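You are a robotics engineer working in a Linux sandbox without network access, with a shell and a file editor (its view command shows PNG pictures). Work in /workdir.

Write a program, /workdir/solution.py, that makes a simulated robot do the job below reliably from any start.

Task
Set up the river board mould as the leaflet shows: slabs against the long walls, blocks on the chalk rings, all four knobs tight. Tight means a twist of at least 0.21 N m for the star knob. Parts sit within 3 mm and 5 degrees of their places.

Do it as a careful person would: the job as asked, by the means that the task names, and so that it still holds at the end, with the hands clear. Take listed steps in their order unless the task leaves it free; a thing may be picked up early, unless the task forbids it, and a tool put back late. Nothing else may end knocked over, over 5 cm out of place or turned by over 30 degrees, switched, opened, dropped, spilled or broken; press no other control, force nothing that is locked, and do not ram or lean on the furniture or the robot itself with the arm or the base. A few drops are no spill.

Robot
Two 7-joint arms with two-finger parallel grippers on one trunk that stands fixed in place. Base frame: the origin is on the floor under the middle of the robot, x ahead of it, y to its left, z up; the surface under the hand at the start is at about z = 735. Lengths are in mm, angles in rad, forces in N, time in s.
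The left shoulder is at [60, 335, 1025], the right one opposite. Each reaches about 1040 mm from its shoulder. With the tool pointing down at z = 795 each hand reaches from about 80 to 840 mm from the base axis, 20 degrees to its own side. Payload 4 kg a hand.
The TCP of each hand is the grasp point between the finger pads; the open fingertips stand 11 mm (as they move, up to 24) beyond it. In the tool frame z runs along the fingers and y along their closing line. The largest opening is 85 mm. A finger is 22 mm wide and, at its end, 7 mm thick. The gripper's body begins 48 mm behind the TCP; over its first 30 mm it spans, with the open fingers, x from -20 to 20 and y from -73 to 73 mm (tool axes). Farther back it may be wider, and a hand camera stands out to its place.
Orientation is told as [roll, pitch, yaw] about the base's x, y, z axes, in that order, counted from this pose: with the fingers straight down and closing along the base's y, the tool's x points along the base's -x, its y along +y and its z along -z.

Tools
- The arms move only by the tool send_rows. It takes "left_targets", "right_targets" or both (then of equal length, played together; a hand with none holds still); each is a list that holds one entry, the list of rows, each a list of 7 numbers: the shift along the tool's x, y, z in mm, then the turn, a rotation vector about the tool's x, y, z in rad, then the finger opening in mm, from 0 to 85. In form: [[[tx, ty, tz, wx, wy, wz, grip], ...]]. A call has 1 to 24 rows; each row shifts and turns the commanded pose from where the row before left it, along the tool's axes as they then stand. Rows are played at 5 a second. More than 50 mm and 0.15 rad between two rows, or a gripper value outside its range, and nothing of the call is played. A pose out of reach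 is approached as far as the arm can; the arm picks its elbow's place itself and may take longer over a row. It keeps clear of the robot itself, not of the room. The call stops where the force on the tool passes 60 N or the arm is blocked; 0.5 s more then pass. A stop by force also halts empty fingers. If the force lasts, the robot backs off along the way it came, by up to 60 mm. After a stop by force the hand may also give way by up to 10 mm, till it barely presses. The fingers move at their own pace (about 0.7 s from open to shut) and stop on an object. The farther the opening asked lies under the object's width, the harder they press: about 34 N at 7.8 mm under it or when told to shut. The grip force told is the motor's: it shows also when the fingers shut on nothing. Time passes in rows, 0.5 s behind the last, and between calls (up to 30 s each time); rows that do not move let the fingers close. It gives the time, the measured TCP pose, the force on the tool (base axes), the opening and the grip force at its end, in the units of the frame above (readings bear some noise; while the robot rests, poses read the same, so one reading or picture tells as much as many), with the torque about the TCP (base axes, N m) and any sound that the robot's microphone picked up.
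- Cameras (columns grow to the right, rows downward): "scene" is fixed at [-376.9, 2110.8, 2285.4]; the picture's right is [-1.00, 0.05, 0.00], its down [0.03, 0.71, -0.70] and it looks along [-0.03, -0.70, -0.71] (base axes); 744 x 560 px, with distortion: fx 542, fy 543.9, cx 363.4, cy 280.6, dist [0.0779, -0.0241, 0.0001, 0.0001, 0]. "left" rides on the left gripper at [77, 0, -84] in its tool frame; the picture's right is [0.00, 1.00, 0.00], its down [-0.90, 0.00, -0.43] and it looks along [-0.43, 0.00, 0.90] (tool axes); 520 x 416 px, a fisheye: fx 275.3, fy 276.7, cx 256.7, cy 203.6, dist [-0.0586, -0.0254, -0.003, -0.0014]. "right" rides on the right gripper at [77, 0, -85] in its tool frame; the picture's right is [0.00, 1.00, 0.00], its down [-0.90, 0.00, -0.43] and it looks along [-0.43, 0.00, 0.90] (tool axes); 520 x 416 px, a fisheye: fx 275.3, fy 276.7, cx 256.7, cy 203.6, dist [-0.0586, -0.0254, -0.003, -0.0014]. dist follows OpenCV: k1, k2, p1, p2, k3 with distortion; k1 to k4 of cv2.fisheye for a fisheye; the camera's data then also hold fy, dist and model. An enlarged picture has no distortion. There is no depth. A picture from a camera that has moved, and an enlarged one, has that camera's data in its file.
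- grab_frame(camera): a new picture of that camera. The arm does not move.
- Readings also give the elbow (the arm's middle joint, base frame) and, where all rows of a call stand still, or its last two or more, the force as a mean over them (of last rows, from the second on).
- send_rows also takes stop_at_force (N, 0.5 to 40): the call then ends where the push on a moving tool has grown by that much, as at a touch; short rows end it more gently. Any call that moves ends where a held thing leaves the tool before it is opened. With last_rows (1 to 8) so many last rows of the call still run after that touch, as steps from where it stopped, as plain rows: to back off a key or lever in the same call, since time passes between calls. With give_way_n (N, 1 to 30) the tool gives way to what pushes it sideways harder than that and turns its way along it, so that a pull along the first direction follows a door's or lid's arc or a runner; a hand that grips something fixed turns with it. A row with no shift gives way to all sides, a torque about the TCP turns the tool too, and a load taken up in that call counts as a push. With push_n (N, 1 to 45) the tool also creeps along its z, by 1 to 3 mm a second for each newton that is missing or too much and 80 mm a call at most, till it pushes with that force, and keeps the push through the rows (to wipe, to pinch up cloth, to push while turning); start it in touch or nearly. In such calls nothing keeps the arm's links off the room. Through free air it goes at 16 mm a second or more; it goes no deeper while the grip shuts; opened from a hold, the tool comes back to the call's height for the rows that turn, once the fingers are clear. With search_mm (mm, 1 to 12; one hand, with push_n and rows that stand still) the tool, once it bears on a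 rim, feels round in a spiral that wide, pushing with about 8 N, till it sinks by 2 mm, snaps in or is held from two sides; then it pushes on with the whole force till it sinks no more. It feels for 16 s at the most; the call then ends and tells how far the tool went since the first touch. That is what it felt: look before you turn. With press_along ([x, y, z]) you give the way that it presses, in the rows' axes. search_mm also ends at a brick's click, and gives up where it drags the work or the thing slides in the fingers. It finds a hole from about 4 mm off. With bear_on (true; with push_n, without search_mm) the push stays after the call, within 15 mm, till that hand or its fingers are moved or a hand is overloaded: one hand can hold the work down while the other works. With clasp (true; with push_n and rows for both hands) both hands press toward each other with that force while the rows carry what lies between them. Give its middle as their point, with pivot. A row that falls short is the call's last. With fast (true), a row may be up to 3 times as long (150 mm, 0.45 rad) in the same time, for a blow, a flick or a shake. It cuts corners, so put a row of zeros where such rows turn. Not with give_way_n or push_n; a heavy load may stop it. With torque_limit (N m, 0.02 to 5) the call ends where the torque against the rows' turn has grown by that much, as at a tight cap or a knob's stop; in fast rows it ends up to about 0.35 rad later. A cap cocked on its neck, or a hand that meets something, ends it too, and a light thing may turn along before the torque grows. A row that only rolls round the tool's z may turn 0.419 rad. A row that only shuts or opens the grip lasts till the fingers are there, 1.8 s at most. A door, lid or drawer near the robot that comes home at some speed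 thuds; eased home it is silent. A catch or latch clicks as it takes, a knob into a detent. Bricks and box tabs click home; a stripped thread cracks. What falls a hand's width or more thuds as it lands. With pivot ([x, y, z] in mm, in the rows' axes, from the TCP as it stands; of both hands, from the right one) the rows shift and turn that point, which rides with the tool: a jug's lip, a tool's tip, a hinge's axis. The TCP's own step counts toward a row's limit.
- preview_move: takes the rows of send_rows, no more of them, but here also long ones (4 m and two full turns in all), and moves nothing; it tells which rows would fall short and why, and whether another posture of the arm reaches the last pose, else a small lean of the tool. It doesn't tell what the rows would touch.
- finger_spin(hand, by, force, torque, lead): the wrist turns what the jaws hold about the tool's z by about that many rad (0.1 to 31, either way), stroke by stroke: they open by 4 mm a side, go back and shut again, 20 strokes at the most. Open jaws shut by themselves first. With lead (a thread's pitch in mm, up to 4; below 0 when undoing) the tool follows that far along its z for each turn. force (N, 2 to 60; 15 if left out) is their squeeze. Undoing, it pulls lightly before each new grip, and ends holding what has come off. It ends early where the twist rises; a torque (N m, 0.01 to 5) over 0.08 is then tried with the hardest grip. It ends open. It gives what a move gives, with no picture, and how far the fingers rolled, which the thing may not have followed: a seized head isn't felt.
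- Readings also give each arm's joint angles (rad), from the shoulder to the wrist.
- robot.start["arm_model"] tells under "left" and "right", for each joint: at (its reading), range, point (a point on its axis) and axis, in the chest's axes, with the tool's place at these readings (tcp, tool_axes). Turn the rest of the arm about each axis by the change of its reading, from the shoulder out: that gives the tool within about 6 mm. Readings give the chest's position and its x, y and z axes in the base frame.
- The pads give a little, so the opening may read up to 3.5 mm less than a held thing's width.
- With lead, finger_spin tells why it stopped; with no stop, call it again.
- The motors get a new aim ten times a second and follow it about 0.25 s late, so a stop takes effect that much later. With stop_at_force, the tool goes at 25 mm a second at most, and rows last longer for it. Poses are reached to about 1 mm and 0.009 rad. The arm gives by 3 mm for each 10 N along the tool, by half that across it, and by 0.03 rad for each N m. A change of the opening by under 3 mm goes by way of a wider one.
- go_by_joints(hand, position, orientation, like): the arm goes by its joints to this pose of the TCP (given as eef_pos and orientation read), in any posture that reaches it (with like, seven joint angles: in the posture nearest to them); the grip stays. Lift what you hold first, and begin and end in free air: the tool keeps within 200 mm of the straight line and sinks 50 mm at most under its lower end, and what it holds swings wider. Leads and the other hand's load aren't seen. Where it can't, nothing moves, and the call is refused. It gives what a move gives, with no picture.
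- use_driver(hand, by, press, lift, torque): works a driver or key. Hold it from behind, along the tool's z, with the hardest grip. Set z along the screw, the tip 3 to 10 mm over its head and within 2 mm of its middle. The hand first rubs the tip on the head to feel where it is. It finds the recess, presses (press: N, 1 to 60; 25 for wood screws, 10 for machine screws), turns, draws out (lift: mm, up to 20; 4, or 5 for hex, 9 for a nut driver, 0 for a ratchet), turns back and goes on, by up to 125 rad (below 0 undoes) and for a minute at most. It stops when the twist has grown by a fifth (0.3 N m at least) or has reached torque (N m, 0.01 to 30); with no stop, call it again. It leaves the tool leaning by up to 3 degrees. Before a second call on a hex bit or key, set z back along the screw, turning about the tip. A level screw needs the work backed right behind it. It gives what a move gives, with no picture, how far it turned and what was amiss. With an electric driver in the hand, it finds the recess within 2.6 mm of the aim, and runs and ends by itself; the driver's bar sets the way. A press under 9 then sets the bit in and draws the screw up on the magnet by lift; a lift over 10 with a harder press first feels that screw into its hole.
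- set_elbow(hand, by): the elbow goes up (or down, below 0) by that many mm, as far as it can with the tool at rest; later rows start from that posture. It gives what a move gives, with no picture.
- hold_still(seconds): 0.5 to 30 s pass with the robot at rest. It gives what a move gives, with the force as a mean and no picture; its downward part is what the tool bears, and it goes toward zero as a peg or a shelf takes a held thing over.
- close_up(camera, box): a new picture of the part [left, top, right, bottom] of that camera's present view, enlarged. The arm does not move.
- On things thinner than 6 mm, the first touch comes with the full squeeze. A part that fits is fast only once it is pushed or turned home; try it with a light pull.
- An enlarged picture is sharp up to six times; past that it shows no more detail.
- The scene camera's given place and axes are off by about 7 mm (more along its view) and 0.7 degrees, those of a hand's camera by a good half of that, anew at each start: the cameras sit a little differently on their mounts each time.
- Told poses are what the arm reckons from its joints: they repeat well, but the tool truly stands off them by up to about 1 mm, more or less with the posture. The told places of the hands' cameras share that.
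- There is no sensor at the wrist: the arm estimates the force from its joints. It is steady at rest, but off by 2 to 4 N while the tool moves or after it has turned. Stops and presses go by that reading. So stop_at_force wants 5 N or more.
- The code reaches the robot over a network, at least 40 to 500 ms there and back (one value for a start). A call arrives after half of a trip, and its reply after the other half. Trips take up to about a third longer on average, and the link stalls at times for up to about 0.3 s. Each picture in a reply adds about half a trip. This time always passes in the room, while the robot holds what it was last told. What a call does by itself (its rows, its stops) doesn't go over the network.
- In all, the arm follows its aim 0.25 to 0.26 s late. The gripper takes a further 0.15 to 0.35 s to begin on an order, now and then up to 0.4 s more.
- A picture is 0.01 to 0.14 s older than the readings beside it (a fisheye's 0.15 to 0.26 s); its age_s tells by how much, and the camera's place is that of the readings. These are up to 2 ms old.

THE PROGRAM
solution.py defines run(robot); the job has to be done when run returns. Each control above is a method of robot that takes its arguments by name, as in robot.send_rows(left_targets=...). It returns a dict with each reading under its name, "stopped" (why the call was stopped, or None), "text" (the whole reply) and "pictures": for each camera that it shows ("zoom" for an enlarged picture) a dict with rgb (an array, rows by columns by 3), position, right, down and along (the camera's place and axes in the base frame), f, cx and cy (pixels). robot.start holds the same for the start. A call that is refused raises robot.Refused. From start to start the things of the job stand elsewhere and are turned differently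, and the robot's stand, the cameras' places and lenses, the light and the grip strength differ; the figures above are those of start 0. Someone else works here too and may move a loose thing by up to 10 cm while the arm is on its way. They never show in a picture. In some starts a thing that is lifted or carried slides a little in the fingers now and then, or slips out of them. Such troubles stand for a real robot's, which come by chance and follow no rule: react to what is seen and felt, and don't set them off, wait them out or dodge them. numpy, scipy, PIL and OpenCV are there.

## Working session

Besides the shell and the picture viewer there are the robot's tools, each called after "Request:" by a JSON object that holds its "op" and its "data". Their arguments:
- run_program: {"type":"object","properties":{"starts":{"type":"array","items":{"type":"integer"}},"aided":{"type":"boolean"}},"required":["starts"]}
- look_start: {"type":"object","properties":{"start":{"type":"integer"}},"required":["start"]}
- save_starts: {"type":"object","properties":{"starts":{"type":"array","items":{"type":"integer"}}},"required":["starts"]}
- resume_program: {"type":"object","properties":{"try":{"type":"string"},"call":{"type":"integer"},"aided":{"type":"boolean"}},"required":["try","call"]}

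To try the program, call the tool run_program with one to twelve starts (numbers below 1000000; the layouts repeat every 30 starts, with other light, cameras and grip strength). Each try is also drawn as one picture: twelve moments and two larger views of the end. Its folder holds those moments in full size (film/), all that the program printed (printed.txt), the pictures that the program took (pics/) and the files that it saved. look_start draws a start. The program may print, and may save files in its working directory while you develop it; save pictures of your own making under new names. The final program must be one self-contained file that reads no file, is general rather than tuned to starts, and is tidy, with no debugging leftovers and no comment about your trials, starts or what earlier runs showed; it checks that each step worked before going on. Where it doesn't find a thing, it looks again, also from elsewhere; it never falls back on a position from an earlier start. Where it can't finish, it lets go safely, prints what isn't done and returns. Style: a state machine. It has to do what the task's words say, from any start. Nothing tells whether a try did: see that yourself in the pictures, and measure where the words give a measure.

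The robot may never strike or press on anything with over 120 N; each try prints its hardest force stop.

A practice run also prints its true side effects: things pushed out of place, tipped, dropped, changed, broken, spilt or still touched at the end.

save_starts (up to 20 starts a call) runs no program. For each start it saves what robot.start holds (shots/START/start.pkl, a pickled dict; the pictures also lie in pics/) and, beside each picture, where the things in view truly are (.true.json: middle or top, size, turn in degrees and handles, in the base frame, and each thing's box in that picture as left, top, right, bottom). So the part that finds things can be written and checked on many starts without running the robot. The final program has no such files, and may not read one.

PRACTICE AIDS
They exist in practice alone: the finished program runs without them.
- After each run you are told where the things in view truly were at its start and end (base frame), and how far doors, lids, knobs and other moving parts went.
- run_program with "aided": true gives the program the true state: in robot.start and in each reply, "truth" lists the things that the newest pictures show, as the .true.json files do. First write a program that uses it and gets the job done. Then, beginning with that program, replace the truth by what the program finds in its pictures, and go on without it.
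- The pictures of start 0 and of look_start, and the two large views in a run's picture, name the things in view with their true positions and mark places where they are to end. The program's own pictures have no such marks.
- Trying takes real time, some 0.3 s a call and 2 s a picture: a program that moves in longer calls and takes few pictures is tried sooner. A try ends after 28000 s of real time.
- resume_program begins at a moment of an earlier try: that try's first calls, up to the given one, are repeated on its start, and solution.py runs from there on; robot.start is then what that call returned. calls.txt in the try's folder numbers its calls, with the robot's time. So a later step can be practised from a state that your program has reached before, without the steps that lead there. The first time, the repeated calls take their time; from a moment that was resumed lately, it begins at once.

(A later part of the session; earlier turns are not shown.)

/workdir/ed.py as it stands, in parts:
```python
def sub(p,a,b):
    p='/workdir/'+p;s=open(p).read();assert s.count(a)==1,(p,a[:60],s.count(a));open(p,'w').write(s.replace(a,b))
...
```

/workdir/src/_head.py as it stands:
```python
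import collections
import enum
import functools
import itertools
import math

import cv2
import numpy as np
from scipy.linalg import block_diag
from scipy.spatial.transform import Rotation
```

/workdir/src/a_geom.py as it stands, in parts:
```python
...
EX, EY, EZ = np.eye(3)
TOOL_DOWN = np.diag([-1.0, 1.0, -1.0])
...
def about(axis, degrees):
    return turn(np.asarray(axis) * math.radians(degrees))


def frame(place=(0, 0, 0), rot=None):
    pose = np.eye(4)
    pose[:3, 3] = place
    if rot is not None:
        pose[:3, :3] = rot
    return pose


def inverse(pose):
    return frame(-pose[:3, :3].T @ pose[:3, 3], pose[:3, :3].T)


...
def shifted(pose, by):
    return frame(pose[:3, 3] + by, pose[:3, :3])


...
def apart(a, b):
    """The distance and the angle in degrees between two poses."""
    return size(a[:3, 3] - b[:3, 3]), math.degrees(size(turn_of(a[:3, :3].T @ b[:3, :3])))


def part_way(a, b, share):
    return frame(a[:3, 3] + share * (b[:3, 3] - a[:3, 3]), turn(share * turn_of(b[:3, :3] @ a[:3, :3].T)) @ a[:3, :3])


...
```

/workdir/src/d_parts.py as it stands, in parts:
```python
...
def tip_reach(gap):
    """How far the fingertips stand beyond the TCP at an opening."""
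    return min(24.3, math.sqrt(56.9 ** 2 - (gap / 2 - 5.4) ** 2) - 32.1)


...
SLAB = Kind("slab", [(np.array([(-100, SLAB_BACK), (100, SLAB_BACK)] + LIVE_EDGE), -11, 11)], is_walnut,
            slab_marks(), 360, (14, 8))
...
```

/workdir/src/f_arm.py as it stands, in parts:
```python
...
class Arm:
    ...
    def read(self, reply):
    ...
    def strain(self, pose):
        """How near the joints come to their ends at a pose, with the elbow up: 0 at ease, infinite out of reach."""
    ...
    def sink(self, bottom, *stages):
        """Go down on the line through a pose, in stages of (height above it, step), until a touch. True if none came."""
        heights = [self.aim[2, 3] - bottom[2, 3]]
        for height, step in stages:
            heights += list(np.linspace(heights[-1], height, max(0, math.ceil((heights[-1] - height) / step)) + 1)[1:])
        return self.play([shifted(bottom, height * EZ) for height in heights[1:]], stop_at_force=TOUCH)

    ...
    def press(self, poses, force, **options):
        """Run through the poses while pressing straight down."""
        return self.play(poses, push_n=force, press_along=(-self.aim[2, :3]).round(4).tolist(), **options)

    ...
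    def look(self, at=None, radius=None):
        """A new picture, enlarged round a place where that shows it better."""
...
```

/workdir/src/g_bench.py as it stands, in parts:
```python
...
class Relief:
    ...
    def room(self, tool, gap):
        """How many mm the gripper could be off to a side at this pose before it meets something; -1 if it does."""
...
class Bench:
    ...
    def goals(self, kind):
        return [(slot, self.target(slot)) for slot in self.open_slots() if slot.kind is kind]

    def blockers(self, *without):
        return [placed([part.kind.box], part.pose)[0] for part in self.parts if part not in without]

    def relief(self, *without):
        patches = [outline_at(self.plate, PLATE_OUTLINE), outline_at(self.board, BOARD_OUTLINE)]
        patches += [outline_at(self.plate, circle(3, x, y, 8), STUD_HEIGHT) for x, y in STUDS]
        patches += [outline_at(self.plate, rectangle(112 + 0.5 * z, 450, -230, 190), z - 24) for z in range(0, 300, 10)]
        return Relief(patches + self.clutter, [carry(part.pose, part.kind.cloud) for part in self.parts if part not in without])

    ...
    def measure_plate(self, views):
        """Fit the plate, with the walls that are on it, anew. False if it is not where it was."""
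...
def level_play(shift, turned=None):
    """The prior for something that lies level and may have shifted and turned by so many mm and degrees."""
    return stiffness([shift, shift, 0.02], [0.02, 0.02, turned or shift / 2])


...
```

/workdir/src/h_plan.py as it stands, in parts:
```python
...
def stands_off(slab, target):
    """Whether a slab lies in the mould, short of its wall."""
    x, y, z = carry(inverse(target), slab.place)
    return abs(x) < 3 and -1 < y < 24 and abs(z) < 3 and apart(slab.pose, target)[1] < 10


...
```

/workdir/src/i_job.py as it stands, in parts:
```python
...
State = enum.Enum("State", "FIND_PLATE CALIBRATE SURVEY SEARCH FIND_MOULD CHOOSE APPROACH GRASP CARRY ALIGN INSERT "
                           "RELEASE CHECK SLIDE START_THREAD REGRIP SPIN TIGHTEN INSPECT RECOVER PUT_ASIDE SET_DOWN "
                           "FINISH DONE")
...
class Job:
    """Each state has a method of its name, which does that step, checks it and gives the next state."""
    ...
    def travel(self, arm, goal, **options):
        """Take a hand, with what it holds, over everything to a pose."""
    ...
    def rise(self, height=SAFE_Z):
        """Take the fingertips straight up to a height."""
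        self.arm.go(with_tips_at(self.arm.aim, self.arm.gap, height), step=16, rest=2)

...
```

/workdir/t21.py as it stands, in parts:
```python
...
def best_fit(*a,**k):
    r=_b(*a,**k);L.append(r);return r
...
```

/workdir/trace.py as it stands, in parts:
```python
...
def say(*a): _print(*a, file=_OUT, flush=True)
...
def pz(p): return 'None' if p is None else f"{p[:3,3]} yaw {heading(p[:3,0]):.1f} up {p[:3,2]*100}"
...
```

```bash
cd /workdir; cat src/i_job.py
```

```text
# ---------------------------------------------------------------- the job, as a state machine

State = enum.Enum("State", "FIND_PLATE CALIBRATE SURVEY SEARCH FIND_MOULD CHOOSE APPROACH GRASP CARRY ALIGN INSERT "
                           "RELEASE CHECK SLIDE START_THREAD REGRIP SPIN TIGHTEN INSPECT RECOVER PUT_ASIDE SET_DOWN "
                           "FINISH DONE")

# Where the left hand looks from: x and y from the plate's middle, height and yaw. The right hand mirrors them.
PLATE_STATIONS = [(-20, 0, 915, 40), (-50, 0, 930, 160), (-20, 0, 915, 270)]
TABLE_STATIONS = [(-200, 70, 960, 20), (-170, 200, 970, 270), (30, 300, 970, 270), (30, 330, 970, 90), (-150, 380, 970, 90)]

MOST_SETBACKS = 30


class Job:
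    """Each state has a method of its name, which does that step, checks it and gives the next state."""

    def __init__(self, robot):
        self.robot = robot
        self.arms = [Arm(robot, side) for side in ("left", "right")]
        self.views = [View(robot.start["pictures"][arm.side], arm) for arm in self.arms]
        self.arm = self.bench = self.plan = self.part = self.held = self.inspected = None
        self.setbacks = 0
        self.tries = collections.Counter()

    def step(self, state):
        try:
            return getattr(self, state.name.lower())()
        except (Setback, self.robot.Refused) as trouble:
            print(f"{state.name}: {trouble}")
            self.setbacks += 1
            if state is State.FINISH:
                return State.DONE
            return State.RECOVER if self.setbacks < MOST_SETBACKS + 4 else State.FINISH

    # ------------------------------------------------------------ getting about

    def travel(self, arm, goal, **options):
        """Take a hand, with what it holds, over everything to a pose."""
        arm.raise_elbow()
        if self.bench is None or self.bench.board is None:
            arm.go(goal, **options)
        elif self.held is None or arm is not self.arm:
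            arm.go(*route(arm, goal, self.bench.relief()), **options)
        else:
            kind = self.part.kind
            arm.go(*route(arm, goal, self.bench.relief(self.part), carrying_height(kind), carry(self.held, kind.hull)), **options)

    def park(self, arm):
        goal = pointing_down([480, 470 * arm.sign, 1000], 90 * arm.sign)
        if apart(arm.tool, goal)[0] > 20:
            self.travel(arm, goal)

    def use(self, arm):
        for other in self.arms:
            if other is not arm:
                self.park(other)
        self.arm = arm

    def rise(self, height=SAFE_Z):
        """Take the fingertips straight up to a height."""
        self.arm.go(with_tips_at(self.arm.aim, self.arm.gap, height), step=16, rest=2)

    def look_from(self, place, yaw):
        """A picture from above a place, or from as near to it as the arm gets with ease."""
        arm, home = self.arm, np.array([420, 200 * self.arm.sign, place[2]])
        poses = [pointing_down(place + share * (home - place), yaw) for share in np.linspace(0, 1, 16)]
        if self.held is None:
            arm.opening = 85.0
        self.travel(arm, next((pose for pose in poses if arm.strain(pose) < 1), poses[-1]), rest=2)
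        return arm.look()

    def look_from_station(self, x, y, z, yaw):
        middle = carry(self.bench.plate, PLATE_MIDDLE)
        return self.look_from(np.array([middle[0] + x, middle[1] + y * self.arm.sign, z]), yaw * self.arm.sign)

    def look_round(self, place, height=960):
        return [self.look_from(np.r_[place[:2] + 40 * about(EZ, yaw)[:2, 0], height], yaw)
                for yaw in self.arm.sign * np.array([60, 170, 280])]

    def look_at(self, part):
        return self.arm.look(part.place, 40) if part.kind.round else self.arm.look()

    # ------------------------------------------------------------ finding things

    def find_plate(self):
        plate = None if self.tries["plate"] else spot_plate(self.views)
        self.tries["plate"] += 1
        if plate is None:
            self.views = []
            for arm in self.arms:
                self.use(arm)
                self.views += [self.look_from(np.array([x, 120 * arm.sign, 1020]), yaw * arm.sign)
                               for x, yaw in ((420, 0), (520, 60 + 30 * (self.tries["plate"] % 3)))]
            plate = spot_plate(self.views)
        if plate is None:
            raise Setback("the plate was not found")
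        self.bench = Bench(plate)
        return State.CALIBRATE

    def calibrate(self):
        """Learn from the plate how each camera sits on its hand and how it shows colours, and look over the table."""
        bench, self.views = self.bench, []
        for arm in self.arms:
            self.use(arm)
            wide, near = [], []
            for station in PLATE_STATIONS:
                wide.append(self.look_from_station(*station))
                near.append(arm.look(carry(bench.plate, 20 * EZ), 110))
            plate, quality = fit_camera(arm, bench.plate, wide + near)
            if quality < 0.6:
                self.bench = None
                raise Setback("the plate did not show clearly")
            bench.plate = plate
            self.views += wide + [self.look_from_station(*station) for station in TABLE_STATIONS]
        return self.take_stock()

    def survey(self):
        """Look over the whole table again."""
        self.views = []
        for arm in sorted(self.arms, key=lambda arm: arm is not self.arm):
            self.use(arm)
            sway = 25 * (self.tries["survey"] % 3 - 1)
            self.views += [self.look_from_station(x, y + sway, z, yaw + sway / 2) for x, y, z, yaw in PLATE_STATIONS + TABLE_STATIONS]
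        self.tries["survey"] += 1
        self.bench.measure_plate(best_views(self.views, self.bench.plate[:3, 3]))
        return self.take_stock()

    def take_stock(self):
        bench = self.bench
        bench.map_surroundings(self.views)
        bench.parts = bench.seated()
        chart = Chart(self.views, bench.plate[:2, 3] - (265, 540), bench.plate[:2, 3] + (200, 560), 3.0)
        for kind in KIT:
            bench.find(kind, chart)
        return State.CHOOSE

    def search(self):
        """Look round the place where a part was lost."""
        kind, place = self.part.kind, self.part.place
        views = self.look_round(place)
        self.views = views + self.views
        self.bench.find(kind, Chart(views, place[:2] - 220, place[:2] + 220, 2.5))
        return State.CHOOSE

    def find_mould(self):
        """Look for the mould after it has been moved."""
        self.tries["mould"] += 1
        views = self.look_round(carry(self.bench.plate, PLATE_MIDDLE), 990)
        if self.tries["mould"] > 6 or not self.bench.find_plate_again(views):
            raise Setback("the mould was not found again")
        return State.CHOOSE if self.held is None else State.CARRY

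    # ------------------------------------------------------------ choosing and fetching a part

    def choose(self):
        """Pick the next step of the leaflet, the part for it and the hand."""
        bench, slots = self.bench, self.bench.open_slots()
        if self.setbacks >= MOST_SETBACKS:
            return State.FINISH
        rounds = 1 if bench.goals(KNOB) else 2
        slack = [knob for knob in bench.seated(KNOB) if knob.screwing.times_tight < rounds]
        if slack:
            self.part = min(slack, key=lambda knob: knob.screwing.arm is not self.arm)
            self.tries[self.part.slot] += 1
            return State.REGRIP if self.tries[self.part.slot] < 5 else State.FINISH
        if (not slots or slots[0].kind is BAR and not bench.seated(BAR)) and self.inspected != len(slots):
            return State.INSPECT
        if not slots:
            return State.FINISH
        kind, self.inspected = slots[0].kind, None
        self.tries[kind] += 1
        if self.tries[kind] > 3 * KIT[kind] + 6:
            return State.FINISH
        parts = bench.loose(kind)
        if not parts:
            return State.SURVEY if self.tries["survey"] < 4 else State.FINISH
        for part, slot in itertools.product(parts, slots):
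            if slot.kind is SLAB is kind and stands_off(part, bench.target(slot)):
                self.part = part
                return State.SLIDE
        self.plan = plan_next(bench, self.arms, parts)
        if self.plan is None:
            raise Setback(f"no hand can get at a {kind.name}")
        self.part = self.plan.part
        return State.APPROACH

    def approach(self):
        """Go over the part and see where it lies now."""
        bench, part = self.bench, self.part
        self.use(self.plan.arm)
        for _ in range(3):
            self.arm.opening = self.plan.opening
            above = over_part(self.plan)
            self.travel(self.arm, above, rest=2)
            if not self.relocate(part, self.look_at(part)):
                bench.parts.remove(part)
                return State.SEARCH
            drop = self.plan.drop
            self.plan = plan_move(bench, [self.arm], [part], bench.goals(part.kind) if drop.slot else [(None, drop.target)])
            if self.plan is None:
                return State.CHOOSE
            distance, angle = apart(over_part(self.plan), above)
            if distance < 20 and angle < 20:
                return State.GRASP
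        return State.CHOOSE

    def relocate(self, part, view):
        """Fit a part anew in a fresh picture, and in the earlier ones too if it has not moved. False if it is gone."""
        bench = self.bench
        pose, rating = bench.locate(part.kind, part.pose, [view], part)
        if rating > 0.4 and part.tilt > 1 and size(pose[:3, 3] - part.place) < 5:
            pose = bench.locate(part.kind, pose, [view] + best_views(self.views, part.place, 3), part)[0]
        if rating > 0.4:
            part.pose, part.rating = pose, rating
        return rating > 0.4

    def grasp(self):
        arm, plan, part = self.arm, self.plan, self.part
        arm.opening = plan.opening
        arm.settle(over_part(plan))
        arm.move(plan.tool, step=5, stop_at_force=10)
        if apart(arm.tool, plan.tool)[0] > 3:
            raise Setback(f"a finger met something beside a {self.part.kind.name}")
        arm.grip(plan.hold.width - 12)
        if not self.grips():
            raise Setback(f"the fingers did not close on a {self.part.kind.name}")
        part.pose = squared(part.pose, arm.tool, plan.held)
        if plan.drop.slot:
            self.bench.fit_gripped(part, arm.tool, self.look_at(part))
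        arm.strength, self.held = arm.squeeze, inverse(arm.tool) @ part.pose
        arm.go(shifted(arm.aim, 30 * EZ), step=10)
        return State.CARRY

    def grips(self):
        """Whether the fingers stand as they would on the part."""
        spare = self.arm.gap - self.plan.hold.width
        return -3.5 < spare < (5.5 if self.part.kind is KNOB else 2.5) and self.arm.squeeze > 5

    def carry(self):
        seat = self.seat()
        self.travel(self.arm, lifted(seat, self.part.kind, seat @ self.held), rest=2)
        if not self.grips():
            raise Setback(f"a {self.part.kind.name} slipped out")
        return State.ALIGN if self.plan.drop.slot else State.SET_DOWN

    def seat(self):
        """The tool's pose when the held part is at its place."""
        drop = self.plan.drop
        if drop.slot is None:
            return drop.tool
        target = landing(drop.slot, self.bench.target(drop.slot))
        return Part(self.part.kind, drop.tool @ self.held).nearest_way(target) @ inverse(self.held)

    # ------------------------------------------------------------ putting it in place

    def align(self):
        """Measure the part in the fingers and its place below, and bring the one just over the other."""
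        arm, bench, part, slot = self.arm, self.bench, self.part, self.plan.drop.slot
        for _ in range(4):
            part.pose = arm.tool @ self.held
            views = [arm.look()] + ([arm.look(part.place - 8 * EZ, 45)] if part.kind.round else [])
            if bench.fit_held(part, arm.tool, views[-1]) and self.tries[part, "slid"] < 3:
                self.tries[part, "slid"] += 1
                return State.PUT_ASIDE
            self.held = inverse(arm.tool) @ part.pose
            if not bench.measure_plate(views):
                return State.FIND_MOULD
            for guide in bench.guides(part.kind):
                bench.refresh(guide, views)
            above = shifted(self.seat(), (slot.entry + (20 if part.kind.round else 7)) * EZ)
            if arm.strain(above) == math.inf or bench.relief(part).room(self.seat(), arm.gap) < 0:
                raise Setback(f"the {part.kind.name} cannot be put down as it is held")
            distance, angle = apart(arm.tool, above)
            if distance < 2.5 and angle < 1.5:
                arm.settle(above)
                return State.INSERT
            arm.go(above, step=12, rest=2)
        raise Setback(f"the {part.kind.name} could not be lined up")

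    def insert(self):
        """Lower the part, slowly where it enters its guides and where it lands."""
        arm, kind, entry, seat = self.arm, self.part.kind, self.plan.drop.slot.entry, self.seat()
        if kind is KNOB:
            arm.sink(seat, (entry + 3, 5), (entry - 3, 2))
            if abs(arm.tool[2, 3] - seat[2, 3] - entry) > 4:
                raise Setback("the knob did not meet its stud")
            return State.START_THREAD
        entered = arm.sink(seat, (entry + 3, 5)) and (not entry or arm.wriggle(seat, entry + 2, max(entry - 4, 0)))
        if entered:
            arm.sink(seat, (4, 5), (-2, 2))
        if arm.tool[2, 3] - seat[2, 3] > 3 or not self.grips():
            raise Setback(f"the {kind.name} did not go down")
        self.part.pose = arm.tool @ self.held
        return State.RELEASE

    def release(self):
        self.held = None
        self.arm.grip(self.plan.drop.opening)
        self.rise(max(SAFE_Z, top_of(self.part) + 15))
        return State.CHECK

    def check(self):
        """See where the part has ended up."""
        bench, part, view = self.bench, self.part, self.look_at(self.part)
        rating, goals = 0.0, [goal for goal in bench.goals(part.kind) if size(goal[1][:3, 3] - part.place) < 25]
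        for slot, target in goals:
            level = frame([*part.place[:2], target[2, 3]], swing(part.pose[:3, 2], EZ) @ part.pose[:3, :3])
            pose, rating = best_fit(part.kind, [level], [view], bench.blockers(part), level_play(8, 10), 4.0, part.kind.seated_edges)
            if rating > 0.5:
                part.pose, part.rating = grooves_sorted(part.kind, pose, [view]), rating
                part.slot = slot if part.sits_at(target) else None
        if rating <= 0.5 and not self.relocate(part, view):
            bench.parts.remove(part)
            return State.SEARCH
        return State.CHOOSE

    def slide(self):
        """Draw a slab against its wall by closing the fingers round both."""
        bench, slab = self.bench, self.part
        slot, target = next(goal for goal in bench.goals(SLAB) if stands_off(slab, goal[1]))
        clamp = plan_clamp(bench, self.arms, slab, slot)
        if clamp is None:
            raise Setback("no hand can reach round the slab and its wall")
        self.use(clamp.arm)
        arm, above = clamp.arm, with_tips_at(clamp.start, clamp.opening, PLATE_Z + 50)
        arm.opening = clamp.opening
        self.travel(arm, above)
        arm.settle(above)
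        arm.move(clamp.start, step=4, stop_at_force=10)
        if apart(arm.tool, clamp.start)[0] > 3:
            raise Setback("a finger met something beside the slab")
        arm.go(clamp.end, step=3)
        arm.grip(clamp.width - 3)
        if arm.gap < clamp.width + 5:
            slab.pose = target @ frame([carry(inverse(target), slab.place)[0], 0, 0])
        arm.grip(arm.gap + 8)
        self.rise()
        return State.CHECK

    # ------------------------------------------------------------ knobs

    def start_thread(self):
        """Press the knob on its stud and turn it until the thread takes it down."""
        arm, knob, slot, strokes = self.arm, self.part, self.plan.drop.slot, self.plan.drop.strokes
        axis, sweep = frame((arm.tool @ self.held)[:3, 3]), min(180, strokes.high - strokes.low)
        arm.press([axis @ frame(rot=about(EZ, -angle)) @ inverse(axis) @ arm.aim
                   for angle in np.linspace(0, sweep, math.ceil(sweep / 8.3) + 1)[1:]], 5)
        knob.pose = arm.tool @ self.held
        if knob.place[2] - self.bench.target(slot)[2, 3] > 8.5:
            raise Setback("the knob's thread did not take")
        knob.slot, self.held = slot, None
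        knob.screwing = Screwing(arm, strokes, knob, self.bench.target(slot))
        return State.SPIN

    def regrip(self):
        """Come down round a knob that is on its stud."""
        knob, screwing = self.part, self.part.screwing
        self.use(screwing.arm)
        arm, screwing.angle = self.arm, screwing.strokes.high - 30
        arm.opening = KNOB_OPENING
        self.travel(arm, screwing.tool(screwing.angle, 40), rest=2)
        self.measure_knob(knob)
        arm.move(screwing.tool(screwing.angle, screwing.height), step=5, stop_at_force=10)
        if apart(arm.tool, screwing.tool(screwing.angle, screwing.height))[0] > 3:
            raise Setback("a finger met the knob")
        return State.TIGHTEN

    def measure_knob(self, knob):
        """See how high a knob stands on its stud and how its star is turned."""
        bench, views = self.bench, [self.arm.look(), self.look_at(knob)]
        if not bench.measure_plate(views):
            raise Setback("the plate is not where it was")
        seat = bench.target(knob.slot)
        starts = [seat @ frame(height * EZ, about(EZ, spin)) for height in (0, 5) for spin in (0, 20, 40)]
        pose, rating = best_fit(KNOB, starts, views[1:], bench.blockers(knob), stiffness([0.5, 0.5, 3], [0.1, 0.1, 10]), 3.0)
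        if rating < 0.35:
            raise Setback("the knob does not show on its stud")
        knob.pose = pose
        knob.screwing.note(seat)

    def spin(self):
        """Run the knob down with a light grip, until it stays behind in the fingers."""
        while self.part.screwing.turned < 14 * 360:
            if not self.part.screwing.stroke():
                return State.TIGHTEN
        self.let_go_of_knob()
        return State.FINISH

    def tighten(self):
        """Turn on with a firm grip. The star only forces the fingers apart at about twice the twist that is asked."""
        screwing = self.part.screwing
        if not screwing.forces_fingers_apart():
            return State.SPIN
        self.let_go_of_knob()
        self.measure_knob(self.part)
        if screwing.height > 2:
            raise Setback("a knob binds before it is down")
        screwing.times_tight += 1
        return State.CHOOSE

    def let_go_of_knob(self):
        self.arm.grip(KNOB_OPENING)
        self.rise(top_of(self.part) + 25)

    # ------------------------------------------------------------ trouble, and the end

    def recover(self):
        """Back straight up, and go on from what the hand holds."""
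        arm, part = self.arm, self.part
        if self.held is not None and self.grips():
            self.tries[part] += 1
            arm.go(lifted(arm.aim, part.kind, arm.aim @ self.held), step=10)
            return State.CARRY if self.tries[part] % 2 and self.plan.drop.slot else State.PUT_ASIDE
        lost = self.held is not None
        if lost:
            part.pose, self.held = arm.tool @ self.held, None
            self.bench.parts.remove(part)
        if arm:
            arm.grip(max(arm.opening, arm.gap + 4 * (arm.squeeze > 2)))
            self.rise(SAFE_Z + 20)
        if self.bench is None or self.bench.board is None:
            return State.FIND_PLATE
        return State.SEARCH if lost else State.CHOOSE

    def put_aside(self):
        """Choose a free spot of the board for the held part, so that it can be taken anew."""
        spots = [(None, spot) for spot in free_spots(self.bench, self.part, 8)
                 if self.plan.drop.slot or apart(spot, self.plan.drop.target)[0] > 20]
        drop = plan_drop(self.arm, self.part.kind, self.plan.hold, spots, self.bench.relief(self.part))
        if drop is NO_DROP:
            raise Setback("there is no free spot")
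        self.plan = self.plan._replace(drop=drop)
        return State.CARRY

    def set_down(self):
        """Put the part on its free spot by touch, however it may have slid, and press it level."""
        arm, part, drop = self.arm, self.part, self.plan.drop
        arm.sink(drop.tool, (25, 5), (-2, 3))
        arm.press([arm.aim] * 3, TOUCH)
        if arm.tool[2, 3] - drop.tool[2, 3] > part.kind.depths[0] + 3 or not self.grips():
            raise Setback(f"the {part.kind.name} did not come to stand")
        part.pose, part.moved_aside = drop.tool @ self.plan.held, True
        return State.RELEASE

    def inspect(self):
        """Look the mould over before the bars go on, and at the end. What is off its place counts as loose again."""
        bench = self.bench
        views = self.look_round(carry(bench.plate, PLATE_MIDDLE), 915)
        if not bench.measure_plate(views):
            return State.FIND_MOULD
        for part in bench.seated(LEVEL) if bench.seated(BAR) else bench.seated(SLAB) + bench.seated(BLOCK):
            if not (bench.refresh(part, views) and part.sits_at(bench.target(part.slot), 0.4)):
                part.slot = None
        self.inspected = len(bench.open_slots())
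        return State.CHOOSE

    def finish(self):
        """Let go of whatever is still held where it touches down, take the hands away and tell what is left."""
        undone = [slot.name for slot in (self.bench.open_slots() if self.bench else LEAFLET)]
        undone += [f"tightening the {knob.slot.name}" for knob in (self.bench.seated(KNOB) if self.bench else [])
                   if not knob.screwing.times_tight]
        print("Not done: " + ", ".join(undone) if undone else "The mould is set up.")
        if self.held is not None:
            self.arm.sink(self.arm.aim, (TABLE_Z - self.arm.aim[2, 3], 4))
            self.release()
        for arm in self.arms:
            self.park(arm)
        return State.DONE


def run(robot):
    job, state = Job(robot), State.FIND_PLATE
    while state is not State.DONE:
        state = job.step(state)
```

```bash
cd /workdir; cat trace.py dev.py lg.py sh.py build.py ed.py t18.py
```

```text
# ---- development tracing
import pickle, time, io, sys, os
np.set_printoptions(precision=2, suppress=True, linewidth=220)
_OUT = open('out.txt', 'w'); _LOG = open('log.pks', 'wb'); _N = [0, 0]; _T = [0.0]
def say(*a): _print(*a, file=_OUT, flush=True)
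_print = print
def print(*a): say('!!', *a); _print(('%.0f ' % _T[0]) + ' '.join(map(str, a))[:110])
def pz(p): return 'None' if p is None else f"{p[:3,3]} yaw {heading(p[:3,0]):.1f} up {p[:3,2]*100}"
def dump(kind, **kw): pickle.dump(dict(kind=kind, call=_N[0], **kw), _LOG); _LOG.flush()
def _who():
    f = sys._getframe(2); n = []
    while f and len(n) < 2:
        if f.f_code.co_name not in ('play', '_play', 'move', 'wait', '_read', 'read', '_vinit', 'look', '<listcomp>', 'step', '_step', 'run'): n.append(f.f_code.co_name)
        f = f.f_back
    return '<'.join(n)
_read0 = Arm.read
def _read(s, r):
    _read0(s, r); h = s.side; _T[0] = r['time']
    extra = [l for l in r.get('text', '').split('\n') if l and not l.startswith(('time', 'left_', 'right_', 'chest', 'left joints', 'right joints'))]
    say(' #%d' % _N[0], r['time'], _who(), h[0], r[h+'_eef_pos'], r[h+'_orientation'], 'F', r[h+'_force'], 'M', r[h+'_moment'], 'gap', r[h+'_finger_gap'], r[h+'_grasp_force'], 'q', np.array(r[h+'_joint angles']), ' | '.join(extra)[:330] if _N[0] else '')
Arm.read = _read
_play0 = Arm.play
def _play(s, poses, *a, **k):
    r = _play0(s, poses, *a, **k)
    if len(poses): say('     err', s.tool[:3, 3] - poses[-1][:3, 3], np.degrees(turn_of(s.tool[:3, :3] @ poses[-1][:3, :3].T)), len(poses))
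    return r
Arm.play = _play
_vinit0 = View.__init__
def _vinit(s, picture, arm):
    _vinit0(s, picture, arm); s.number = _N[1]; _N[1] += 1
    dump('view', cam=picture, hand=arm.side, gap=arm.gap, told_mount=arm.told_mount, mount=arm.mount, white=arm.white, tag=_who(), number=s.number)
    say(' view', s.number, _who(), arm.side[0], picture.get('model', 'zoom'))
View.__init__ = _vinit
class _Robot:
    def __init__(s, r): s.r = r; s.start = r.start; s.Refused = r.Refused
    def __getattr__(s, n):
        def f(**kw):
            _N[0] += 1
            return getattr(s.r, n)(**kw)
        return f
class _P(pickle.Pickler):
    def persistent_id(s, o):
        if isinstance(o, Kind): return ('kind', o.name)
        if isinstance(o, Slot): return ('slot', o.name)
        if isinstance(o, _Robot): return ('robot',)
        if isinstance(o, View): return ('view', o.number, o.arm.side)
        if isinstance(o, type) and o.__name__ in globals() and globals()[o.__name__] is o and o.__name__ != 'Rotation': return ('class', o.__name__)
        if type(o) in (Plan, Drop): return ('nt', type(o).__name__, o._asdict())
    def reducer_override(s, o):
        if type(o) in (Job, Arm, Bench, Part, Hold, Strokes, Screwing): return (object.__new__, (type(o),), o.__dict__)
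        return NotImplemented
_step0 = Job.step
def _step(s, state):
    b = io.BytesIO(); _P(b).dump(s); dump('job', state=state.name, job=b.getvalue(), views=_N[1], time=_T[0])
    t = time.process_time(); say('==', state.name, '#%d' % _N[0], 't %.0f' % _T[0])
    new = _step0(s, state); p = s.part
    if state.name in ('CALIBRATE', 'SURVEY', 'SEARCH', 'FIND_MOULD') and s.bench:
        say('   plate', pz(s.bench.plate))
        for q in s.bench.loose(): say('   part', q.kind.name, pz(q.pose), '%.2f' % q.rating)
    elif state.name in ('CHOOSE', 'APPROACH') and s.plan:
        P = s.plan; say('   plan', P.part.kind.name, pz(P.part.pose), 'r%.2f' % P.part.rating, P.arm.side, 'cost %.1f' % P.cost, 'hold', P.hold.pose[:3, 3], 'lean', P.hold.lean, 'open %.0f/%.0f/%.0f' % (P.hold.width, P.opening, P.drop.opening), P.drop.slot and P.drop.slot.name)
    elif p and s.bench: say('   ', p.kind.name, pz(inverse(s.bench.plate) @ p.pose), 'r%.2f' % p.rating, p.slot and p.slot.name, '| plate', pz(s.bench.plate)[:38], p.screwing and 'turned %.0f h %.1f' % (p.screwing.turned, p.screwing.height) or '')
    if state.name == 'INSPECT':
        for q in s.bench.parts: say('   seen', q.kind.name, (inverse(s.bench.plate) @ q.pose)[:3, 3], q.slot and q.slot.name)
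    say('   cpu %.1f' % (time.process_time() - t))
    return new
Job.step = _step
_fh0 = Bench.fit_held
def _fh(s, part, tool, views):
    a = part.pose; r = _fh0(s, part, tool, views)
    try: return r
    finally: say('   held', 'SLID' if r else '', 'shift', (part.pose[:3, 3] - a[:3, 3]) @ tool[:3, :3], 'turn', np.degrees(turn_of(part.pose[:3, :3] @ a[:3, :3].T)) @ tool[:3, :3], 'r%.2f' % part.rating)
Bench.fit_held = _fh
exec(open('/workdir/restore.py').read()) if 'RESUME' in globals() else None
_run0 = run
def run(robot):
    t = time.time()
    try:
        if 'RESUME' in globals():
            job, state, rec = restore(*RESUME, _Robot(robot)); _N[:] = rec['call'], rec['views']
            for v in job.views: dump('view', **{k: x for k, x in v.log.items() if k not in ('kind', 'call')})
            while state is not State.DONE and state.name not in globals().get('STOP_AT', ()): state = job.step(state)
        else: _run0(_Robot(robot))
    except BaseException:
        import traceback; say(traceback.format_exc()); _print(traceback.format_exc()[-300:])
    _print('real %.0f cpu %.0f calls %d pics %d' % (time.time() - t, time.process_time(), _N[0], _N[1]))
import pickle,glob,sys,types,json
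_src=''.join(open(f).read() for f in ['/workdir/src/_head.py']+sorted(glob.glob('/workdir/src/[a-z]*.py')))
exec(compile(_src,'solution','exec'),globals())
from sheet import sheet
np.set_printoptions(precision=2,suppress=True,linewidth=200)
def load(run):
    L=pickle.load(open(run+'/log.pkl','rb'));arms={};V=[]
    for l in L:
        if l['hand'] not in arms:
            tm=l.get('told_mount')
            if tm is None: tm=inverse(frame(*l['pose']))@told_camera(l['cam'])
            arms[l['hand']]=types.SimpleNamespace(told_mount=tm,mount=tm.copy(),side=l['hand'])
        a=arms[l['hand']];a.gap=l['gap'];v=View(l['cam'],a);v.tag=l['tag'];v.log=l;V.append(v)
    return V,arms
def draw(view,items,k=2,blockers=()):
    im=cv2.resize(np.array(view.log['cam']['rgb']),None,fx=k,fy=k,interpolation=cv2.INTER_CUBIC)
    for e,p in items:
        _,X,_,_=visible_edges(view,e,p,blockers)
        for u in (view.pixels(X)+.5)*k-.5: cv2.circle(im,tuple(np.round(u*8).astype(int).tolist()),8,(0,255,255),-1,cv2.LINE_AA,3)
    return im
def plane(view,T,u0,u1,v0,v1,res,step=10):
    U,W=np.meshgrid(np.arange(u0,u1,res),np.arange(v1,v0,-res))
    im=view.sample(view.pixels(carry(T,np.stack([U,W,0*U],-1)))).clip(0,255)
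    im=(255*(im/255)**.7).astype(np.uint8).copy()
    for v in np.arange(np.ceil(v0/step)*step,v1,step):
        cv2.putText(im,str(int(v)),(0,int((v1-v)/res)),0,.35,(255,0,255),1)
        for u in np.arange(np.ceil(u0/step)*step,u1,step): cv2.circle(im,(int(round((u-u0)/res)),int(round((v1-v)/res))),1,(0,255,255),-1)
    for u in np.arange(np.ceil(u0/step)*step,u1,step): cv2.putText(im,str(int(u)),(int((u-u0)/res)-8,10),0,.35,(255,0,255),1)
    return im
def pz(p): return f"{p[:3,3]} yaw {heading(p[:3,0]):.2f} up {p[:3,2]*100}"
if 'gripper_boxes' not in globals():
    def gripper_boxes(gap): return [box_between([-12,s*gap/2,-30],[12,s*(gap/2+9),24]) for s in(1,-1)]+[box_between([-20,s*gap/2,-80],[20,s*75,-12]) for s in(1,-1)]+[box_between([-38,-40,-150],[38,40,-60])]
def load_start(s):
    d=pickle.load(open(f'/workdir/shots/{s}/start.pkl','rb'));V=[]
    for h in ('left','right'):
        tool=frame(d[h+'_eef_pos'],Rotation.from_euler('xyz',d[h+'_orientation']).as_matrix()@TOOL_DOWN)
        tm=inverse(tool)@told_camera(d['pictures'][h]);a=types.SimpleNamespace(told_mount=tm,mount=tm.copy(),side=h,gap=d[h+'_finger_gap'])
        v=View(d['pictures'][h],a);v.log=dict(cam=d['pictures'][h]);V.append(v)
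    return V
def truth(s):
    th={}
    for c in ('scene','left','right'):
        for t in json.load(open(f'/workdir/shots/{s%30}/pics/000_{c}.true.json'))['things']: th[(t['name'],tuple(t['centre']))]=t
    return [th[k] for k in sorted(th)]
def records(run):
    out=[]
    with open(f'/workdir/runs/{run}/log.pks','rb') as f:
        while True:
            try: out.append(pickle.load(f))
            except Exception: return out
def loadv(run,told=False):
    arms={};V=[]
    for l in records(run):
        if l['kind']!='view': continue
        a=arms.setdefault(l['hand'],types.SimpleNamespace(told_mount=l['told_mount'],side=l['hand']))
        a.mount=l['told_mount'].copy() if told else l['mount'];a.gap=l['gap'];v=View(l['cam'],a);v.tag=l['tag'];v.log=l;v.number=len(V);V.append(v)
    return V,arms
def lab(im,t): return cv2.putText(np.ascontiguousarray(np.clip(im,0,255).astype(np.uint8)),str(t),(5,22),0,.7,(255,0,255),2)
exec(open('/workdir/restore.py').read())
import sys,re
run,a,b=sys.argv[1],int(sys.argv[2]),int(sys.argv[3]);mode=sys.argv[4] if len(sys.argv)>4 else ''
n=0
for l in open(f'/workdir/runs/{run}/out.txt'):
    m=re.match(r'( #|== \w+ #)(\d+)',l)
    if m: n=int(m.group(2))
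    if a<=n<=b:
        if l.startswith('   cpu') and float(l.split()[1])<2: continue
        if l.startswith('     err') and mode!='e': continue
        if mode=='s' and l.startswith((' #',' view')): continue
        if mode!='q': l=re.sub(r' q \[.*?\]','',l)
        if mode!='m': l=re.sub(r' M \[.*?\]','',l)
        print(re.sub(r' +',' ',l.rstrip())[:260])
from dev import *
R=[l for l in records(sys.argv[1]) if l['kind']=='view']
ix=eval(sys.argv[2]);w=int(sys.argv[3]) if len(sys.argv)>3 else 3
sheet([lab(R[i]['cam']['rgb'],i) for i in ix],w=w,s=int(sys.argv[4]) if len(sys.argv)>4 else 500)
import glob,sys
s=''.join(open(f).read() for f in ['/workdir/src/_head.py']+sorted(glob.glob('/workdir/src/[a-z]*.py')))
for a in sys.argv[1:]: s+=open(a).read()
open('/workdir/solution.py','w').write(s.rstrip()+'\n');compile(s,'s','exec');print(len(s.split('\n')),'lines')
def sub(p,a,b):
    p='/workdir/'+p;s=open(p).read();assert s.count(a)==1,(p,a[:60],s.count(a));open(p,'w').write(s.replace(a,b))
def between(p,a,b,new):
    p='/workdir/'+p;s=open(p).read();assert s.count(a)==1,(p,a[:60],s.count(a));i=s.index(a);j=s.index(b,i+1) if b else len(s);open(p,'w').write(s[:i]+new+s[j:])
from t9 import *
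from t12 import park,true_bench
import dev
def survey_bench(run):
    f='pics/bench_%s.pkl'%run
    if not os.path.exists(f):
        p,views=prep(run);B=Bench(p);B.map_surroundings(views)
        chart=Chart(views,p[:2,3]-(265,540),p[:2,3]+(200,560),3.0)
        for k in KIT: B.find(k,chart)
        pickle.dump((B.plate,B.board,B.clutter,[(q.kind.name,q.pose,q.rating) for q in B.parts]),open(f,'wb'))
    p,b,c,P=pickle.load(open(f,'rb'));B=Bench(p);B.board,B.clutter=b,c
    B.parts=[Part([k for k in KIT if k.name==n][0],x,r) for n,x,r in P]
    class R: start=pickle.load(open('shots/%s/start.pkl'%run.split('start')[1],'rb'))
    arms=[Arm(R,h) for h in('left','right')];[park(a) for a in arms]
    return B,arms
def simulate(B,arms):
    o=[]
    for n in range(24):
        sl=[x for x in B.open_slots() if B.loose(x.kind)]
        if not sl: break
        k=sl[0].kind;parts=B.loose(k);P=plan_next(B,arms,parts)
        if P is None: o.append(f'NOPLAN {k.name} {parts[0].place.round()} t{parts[0].tilt:.0f}');B.parts.remove(parts[0]);continue
        tag='' if P.drop.slot else 'DETOUR '
        if P.cost>3.2+1.5*(k is KNOB)+3*(k is SLAB) or tag or P.hold.lean>10*(k is SLAB): o.append(f"{tag}{k.name[:7]} {P.arm.side[0]} c{P.cost:.1f} lean{P.hold.lean} off{(P.hold.pose@[0,0,18,1])[0]:.0f} sp{(P.opening-P.hold.width)/2:.0f}/{(P.drop.opening-P.hold.width)/2:.0f}"+(f" rng{P.drop.strokes.high-P.drop.strokes.low:.0f}" if P.drop.strokes else ''))
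        P.part.pose=P.drop.tool@P.held;P.arm.tool=P.drop.tool;P.part.moved_aside|=not P.drop.slot
        if k is SLAB and P.drop.slot:
            C=plan_clamp(B,arms,P.part,P.drop.slot)
            if C is None or C.cost>2: o.append(f'clamp {C and round(C.cost,1)}')
            P.part.pose=B.target(P.drop.slot)
        P.part.slot=P.drop.slot
    return '; '.join(o)
if __name__=='__main__':
  for run in RUNS[int(sys.argv[1]):int(sys.argv[2])]:
    B,arms=survey_bench(run);T=truth(int(run.split('start')[1]));t=time.time()
    for q in B.parts:
        d=min(T,key=lambda t:size(t['centre']-q.place));e=q.place-d['centre']
        if size(e)>50 and q.kind is KNOB and q.tilt<1 and q.rating>.52: continue
        if size(e)>3.5 or abs(d['tilt']%180-q.tilt)>4 or d['tilt']>40: print(f"   {q.kind.name} {q.place.round()} err {e.round()} tilt {q.tilt:.0f}/{d['tilt']} up {q.pose[:3,2]} r{q.rating:.2f}")
    print(run,B.plate[:2,3].round(),[k.name for k in KIT if B.missing(k)],simulate(B,arms),round(time.time()-t))
```

```bash
cd /workdir; cat restore.py; grep -n "^== " runs/017_start0/out.txt | awk '{printf "%s%s ", $2,$3}' | fold -w 220; echo; head -3 runs/017_start0/calls.txt; grep -h "held SLID" runs/01[3-7]*/out.txt | cut -c1-110
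```

```text
import pickle, io, types
def records(run):
    out = []
    with open(f'/workdir/runs/{run}/log.pks', 'rb') as f:
        while True:
            try: out.append(pickle.load(f))
            except Exception: return out
def rebuild(l, arm):
    v = object.__new__(View); gap, mount = arm.gap, arm.mount; arm.gap = l['gap']
    globals().get('_vinit0', View.__init__)(v, l['cam'], arm); arm.gap = gap; v.number = l['number']; v.log = l
    return v
def restore(run, call, robot=None, state=None, R=None):
    R = R or records(run); rec = [l for l in R if l['kind'] == 'job' and l['call'] == call and state in (None, l['state'])][0]
    class U(pickle.Unpickler):
        def persistent_load(s, p):
            if p[0] == 'kind': return [k for k in KIT if k.name == p[1]][0]
            if p[0] == 'slot': return [k for k in LEAFLET if k.name == p[1]][0]
            if p[0] == 'robot': return robot
            if p[0] == 'class': return globals()[p[1]]
            if p[0] == 'nt': return globals()[p[1]](**{k: p[2].get(k) for k in globals()[p[1]]._fields})
            return p
    job = U(io.BytesIO(rec['job'])).load(); V = {l['number']: l for l in R if l['kind'] == 'view'}
    arms = {a.side: a for a in job.arms}
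    job.views = [rebuild(V[p[1]], arms[p[2]]) for p in job.views]
    job.__dict__.setdefault('inspected', None)
    job.view_no = lambda n: rebuild(V[n], arms[V[n]['hand']])
    return job, State[rec['state']], rec
FIND_PLATE#0 CALIBRATE#0 CHOOSE#46 APPROACH#46 GRASP#49 CARRY#54 ALIGN#55 INSERT#59 RELEASE#62 CHECK#64 CHOOSE#65 APPROACH#65 GRASP#69 CARRY#75 ALIGN#76 INSERT#80 RELEASE#83 CHECK#85 CHOOSE#86 APPROACH#86 GRASP#89 CARRY#
94 ALIGN#96 INSERT#100 RELEASE#103 CHECK#105 CHOOSE#106 APPROACH#106 GRASP#109 CARRY#114 ALIGN#115 INSERT#119 RELEASE#122 CHECK#124 CHOOSE#125 APPROACH#125 GRASP#128 CARRY#133 ALIGN#134 INSERT#138 RELEASE#141 CHECK#143 C
HOOSE#144 SLIDE#144 CHECK#151 CHOOSE#152 APPROACH#152 GRASP#154 CARRY#159 ALIGN#160 INSERT#164 RELEASE#167 CHECK#169 CHOOSE#170 SLIDE#170 CHECK#177 CHOOSE#178 APPROACH#178 GRASP#180 CARRY#185 ALIGN#186 INSERT#192 RELEASE
#194 CHECK#196 CHOOSE#197 APPROACH#197 GRASP#199 CARRY#204 ALIGN#205 INSERT#211 RELEASE#213 CHECK#215 CHOOSE#216 APPROACH#216 GRASP#218 CARRY#223 ALIGN#224 INSERT#230 RELEASE#232 CHECK#234 CHOOSE#235 APPROACH#235 GRASP#2
37 CARRY#242 ALIGN#243 INSERT#249 RELEASE#251 CHECK#253 CHOOSE#254 INSPECT#254 CHOOSE#260 APPROACH#260 GRASP#264 CARRY#269 ALIGN#270 INSERT#274 RELEASE#277 CHECK#279 CHOOSE#280 APPROACH#280 GRASP#283 CARRY#288 ALIGN#289 
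INSERT#293 RELEASE#296 CHECK#298 CHOOSE#299 APPROACH#299 GRASP#301 CARRY#306 ALIGN#308 INSERT#314 START_THREAD#315 SPIN#316 TIGHTEN#351 SPIN#370 TIGHTEN#384 RECOVER#395 CHOOSE#397 REGRIP#397 TIGHTEN#402 RECOVER#414 CHOOS
E#416 REGRIP#416 TIGHTEN#420 RECOVER#432 CHOOSE#434 REGRIP#434 TIGHTEN#438 RECOVER#450 CHOOSE#452 REGRIP#452 TIGHTEN#456 RECOVER#468 CHOOSE#470 FINISH#470 
1 3.6 s send_rows
2 6.4 s send_rows
3 6.6 s grab_frame
   held SLID shift [-0.72  0.41 -1.62] turn [ 0.02  0.34 -0.03] r0.98
   held SLID shift [-1.68 -0.12  2.06] turn [ 0.27 -1.27 -0.  ] r0.96
   held SLID shift [-2.45  0.41  2.61] turn [ 0.32 -2.    0.01] r0.90
   held SLID shift [-1.48 -0.13  2.01] turn [ 0.47 -1.34  0.06] r0.95
   held SLID shift [-2.17 -0.04  2.08] turn [ 0.6  -1.44  0.01] r0.92
   held SLID shift [-3.22 -0.32  3.21] turn [-0.2  -2.36 -0.04] r0.94
   held SLID shift [-1.75  0.34  2.16] turn [ 0.06 -1.2   0.06] r0.93
   held SLID shift [-0.11  0.13  3.76] turn [ 0.01 -0.05  0.18] r0.95
```

```bash
cd /workdir; cat > x9.py <<'E'

RESUME=('017_start0',144)
def _slide(self):
    bench, slab = self.bench, self.part
    slot, target = next(goal for goal in bench.goals(SLAB) if stands_off(slab, goal[1]))
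    arm=self.arm
    def drag(goal, force):
        gap=40
        opts=[frame([0,-3,11], about(EZ,a)@TOOL_DOWN)@frame(-tip_reach(gap)*EZ) for a in (90,270)]
        touch=min(opts,key=lambda t: arm.strain(slab.pose@t))
        start=slab.pose@touch;end=goal@touch
        say('room',bench.relief().room(shifted(start,2*EZ),gap),'from',pz(inverse(bench.plate)@slab.pose),'to',pz(inverse(bench.plate)@goal))
        arm.opening=gap
        self.travel(arm,shifted(start,50*EZ))
        arm.sink(start,(5,5),(-2,2))
        n=max(2,math.ceil(apart(start,end)[0]/3))
        a=arm.aim; b=frame(a[:3,3]+(end[:3,3]-start[:3,3])*[1,1,0], end[:3,:3]@start[:3,:3].T@a[:3,:3])
        arm.press([a,a]+[part_way(a,b,u) for u in np.linspace(0,1,n+1)[1:]]+[b],force)
        self.rise()
        v=arm.look(); bench.measure_plate([v])
        pose,r=best_fit(SLAB,[goal,slab.pose],[v],bench.blockers(slab),level_play(8,10),4.0)
        slab.pose=pose; say('now',pz(inverse(bench.plate)@pose),r,'plate',pz(bench.plate))
    say('plate',pz(bench.plate))
    drag(target@frame([0,-1,0]),8)
    drag(target@frame([4,3,0]),8)
    drag(target@frame([0,-2,0]),12)
    return State.DONE
Job.slide=_slide
E
python - <<'E'
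import subprocess
s=open('/workdir/trace.py').read()
open('/workdir/tmp_a.py','w').write("\nRESUME=('017_start0',144)\n")
E
python build.py tmp_a.py trace.py x9.py; ls runs | tail -5
```

```text
2101 lines
017_start0
017_start1
017_start13
017_start5
fake
```

Request:
{"op": "resume_program", "data": {"try": "017_start0", "call": 144}}

```text
start 0: the program ran to its end; ended at 335 s after 0 calls; force stops 0; side effects: none; picture: runs/018_start0/film.png
truly, at the start (base frame, mm): long mould wall middle [540.0, 125.0, 773.0], turned -180.0 degrees; short mould wall middle [439.0, 223.0, 773.0], turned 0.0 degrees; live-edge walnut slab middle [560.0, -282.0, 764.0], turned 0.0 degrees; clamp bar middle [560.0, 275.0, 758.0], turned 0.0 degrees; long mould wall middle [540.0, 175.0, 773.0], turned -180.0 degrees; short mould wall middle [589.0, 218.0, 773.0], turned 12.0 degrees; live-edge walnut slab middle [560.0, -362.0, 764.0], turned 0.0 degrees; clamp bar middle [560.0, -431.0, 758.0], turned 0.0 degrees; hold-down block middle [450.0, 50.0, 762.0], turned -90.0 degrees; hold-down block middle [446.0, 6.0, 762.0], turned 48.0 degrees; hold-down block middle [450.0, -66.0, 762.0], turned -90.0 degrees; hold-down block middle [450.0, -124.0, 762.0], turned -90.0 degrees; round spirit level middle [341.0, 135.0, 751.0], turned -90.0 degrees; star knob middle [371.0, 50.0, 763.0], turned 37.0 degrees; star knob middle [388.0, -21.0, 763.0], turned -90.0 degrees; star knob middle [408.0, -139.0, 763.0], turned 176.0 degrees
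truly, at the end (base frame, mm): long mould wall middle [512.0, -55.0, 789.0], turned -90.0 degrees; short mould wall middle [580.0, -163.0, 789.0], turned -179.0 degrees; live-edge walnut slab middle [560.0, -282.0, 764.0], turned 0.0 degrees; clamp bar middle [560.0, 275.0, 758.0], turned 0.0 degrees; long mould wall middle [648.0, -54.0, 789.0], turned 90.0 degrees; short mould wall middle [580.0, 53.0, 789.0], turned 1.0 degrees; live-edge walnut slab middle [562.0, -55.0, 780.0], turned -90.0 degrees; clamp bar middle [560.0, -431.0, 758.0], turned 0.0 degrees; hold-down block middle [450.0, 50.0, 762.0], turned -90.0 degrees; hold-down block middle [446.0, 6.0, 762.0], turned 48.0 degrees; hold-down block middle [450.0, -66.0, 762.0], turned -90.0 degrees; hold-down block middle [450.0, -124.0, 762.0], turned -90.0 degrees; round spirit level middle [341.0, 135.0, 751.0], turned -90.0 degrees; star knob middle [371.0, 50.0, 763.0], turned 37.0 degrees; star knob middle [388.0, -21.0, 763.0], turned -90.0 degrees; star knob middle [408.0, -139.0, 763.0], turned 176.0 degrees
                             ~~~~~~~~^^^^^^^
  File "solution.py", line 2040, in _step
    b = io.BytesIO(); _P(b).dump(s); dump('job', state=state.name, job=b.getvalue(), views=_N[1], time=_T[0])
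                      ~~~~~~~~~~^^^
AttributeError: Can't get local object 'restore.<locals>.<lambda>'

real 1 cpu 2 calls 144 pics 49
```

```bash
cd /workdir; python - <<'E'
from ed import *
sub('restore.py',"    job.view_no = lambda n:","    if robot is None: job.view_no = lambda n:")
E
python build.py tmp_a.py trace.py x9.py
```

```text
2101 lines
```

Request:
{"op": "resume_program", "data": {"try": "017_start0", "call": 144}}

```text
start 0: the program ran to its end; ended at 369 s after 15 calls; force stops 0; side effects: none; picture: runs/019_start0/film.png
truly, at the start (base frame, mm): long mould wall middle [540.0, 125.0, 773.0], turned -180.0 degrees; short mould wall middle [439.0, 223.0, 773.0], turned 0.0 degrees; live-edge walnut slab middle [560.0, -282.0, 764.0], turned 0.0 degrees; clamp bar middle [560.0, 275.0, 758.0], turned 0.0 degrees; long mould wall middle [540.0, 175.0, 773.0], turned -180.0 degrees; short mould wall middle [589.0, 218.0, 773.0], turned 12.0 degrees; live-edge walnut slab middle [560.0, -362.0, 764.0], turned 0.0 degrees; clamp bar middle [560.0, -431.0, 758.0], turned 0.0 degrees; hold-down block middle [450.0, 50.0, 762.0], turned -90.0 degrees; hold-down block middle [446.0, 6.0, 762.0], turned 48.0 degrees; hold-down block middle [450.0, -66.0, 762.0], turned -90.0 degrees; hold-down block middle [450.0, -124.0, 762.0], turned -90.0 degrees; round spirit level middle [341.0, 135.0, 751.0], turned -90.0 degrees; star knob middle [371.0, 50.0, 763.0], turned 37.0 degrees; star knob middle [388.0, -21.0, 763.0], turned -90.0 degrees; star knob middle [408.0, -139.0, 763.0], turned 176.0 degrees
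truly, at the end (base frame, mm): long mould wall middle [512.0, -56.0, 789.0], turned -90.0 degrees; short mould wall middle [580.0, -164.0, 789.0], turned -179.0 degrees; live-edge walnut slab middle [560.0, -282.0, 764.0], turned 0.0 degrees; clamp bar middle [560.0, 275.0, 758.0], turned 0.0 degrees; long mould wall middle [648.0, -54.0, 789.0], turned 90.0 degrees; short mould wall middle [580.0, 53.0, 789.0], turned 1.0 degrees; live-edge walnut slab middle [545.0, -56.0, 780.0], turned -90.0 degrees; clamp bar middle [560.0, -431.0, 758.0], turned 0.0 degrees; hold-down block middle [450.0, 50.0, 762.0], turned -90.0 degrees; hold-down block middle [446.0, 6.0, 762.0], turned 48.0 degrees; hold-down block middle [450.0, -66.0, 762.0], turned -90.0 degrees; hold-down block middle [450.0, -124.0, 762.0], turned -90.0 degrees; round spirit level middle [341.0, 135.0, 751.0], turned -90.0 degrees; star knob middle [371.0, 50.0, 763.0], turned 37.0 degrees; star knob middle [388.0, -21.0, 763.0], turned -90.0 degrees; star knob middle [408.0, -139.0, 763.0], turned 176.0 degrees
real 41 cpu 2 calls 159 pics 52
```

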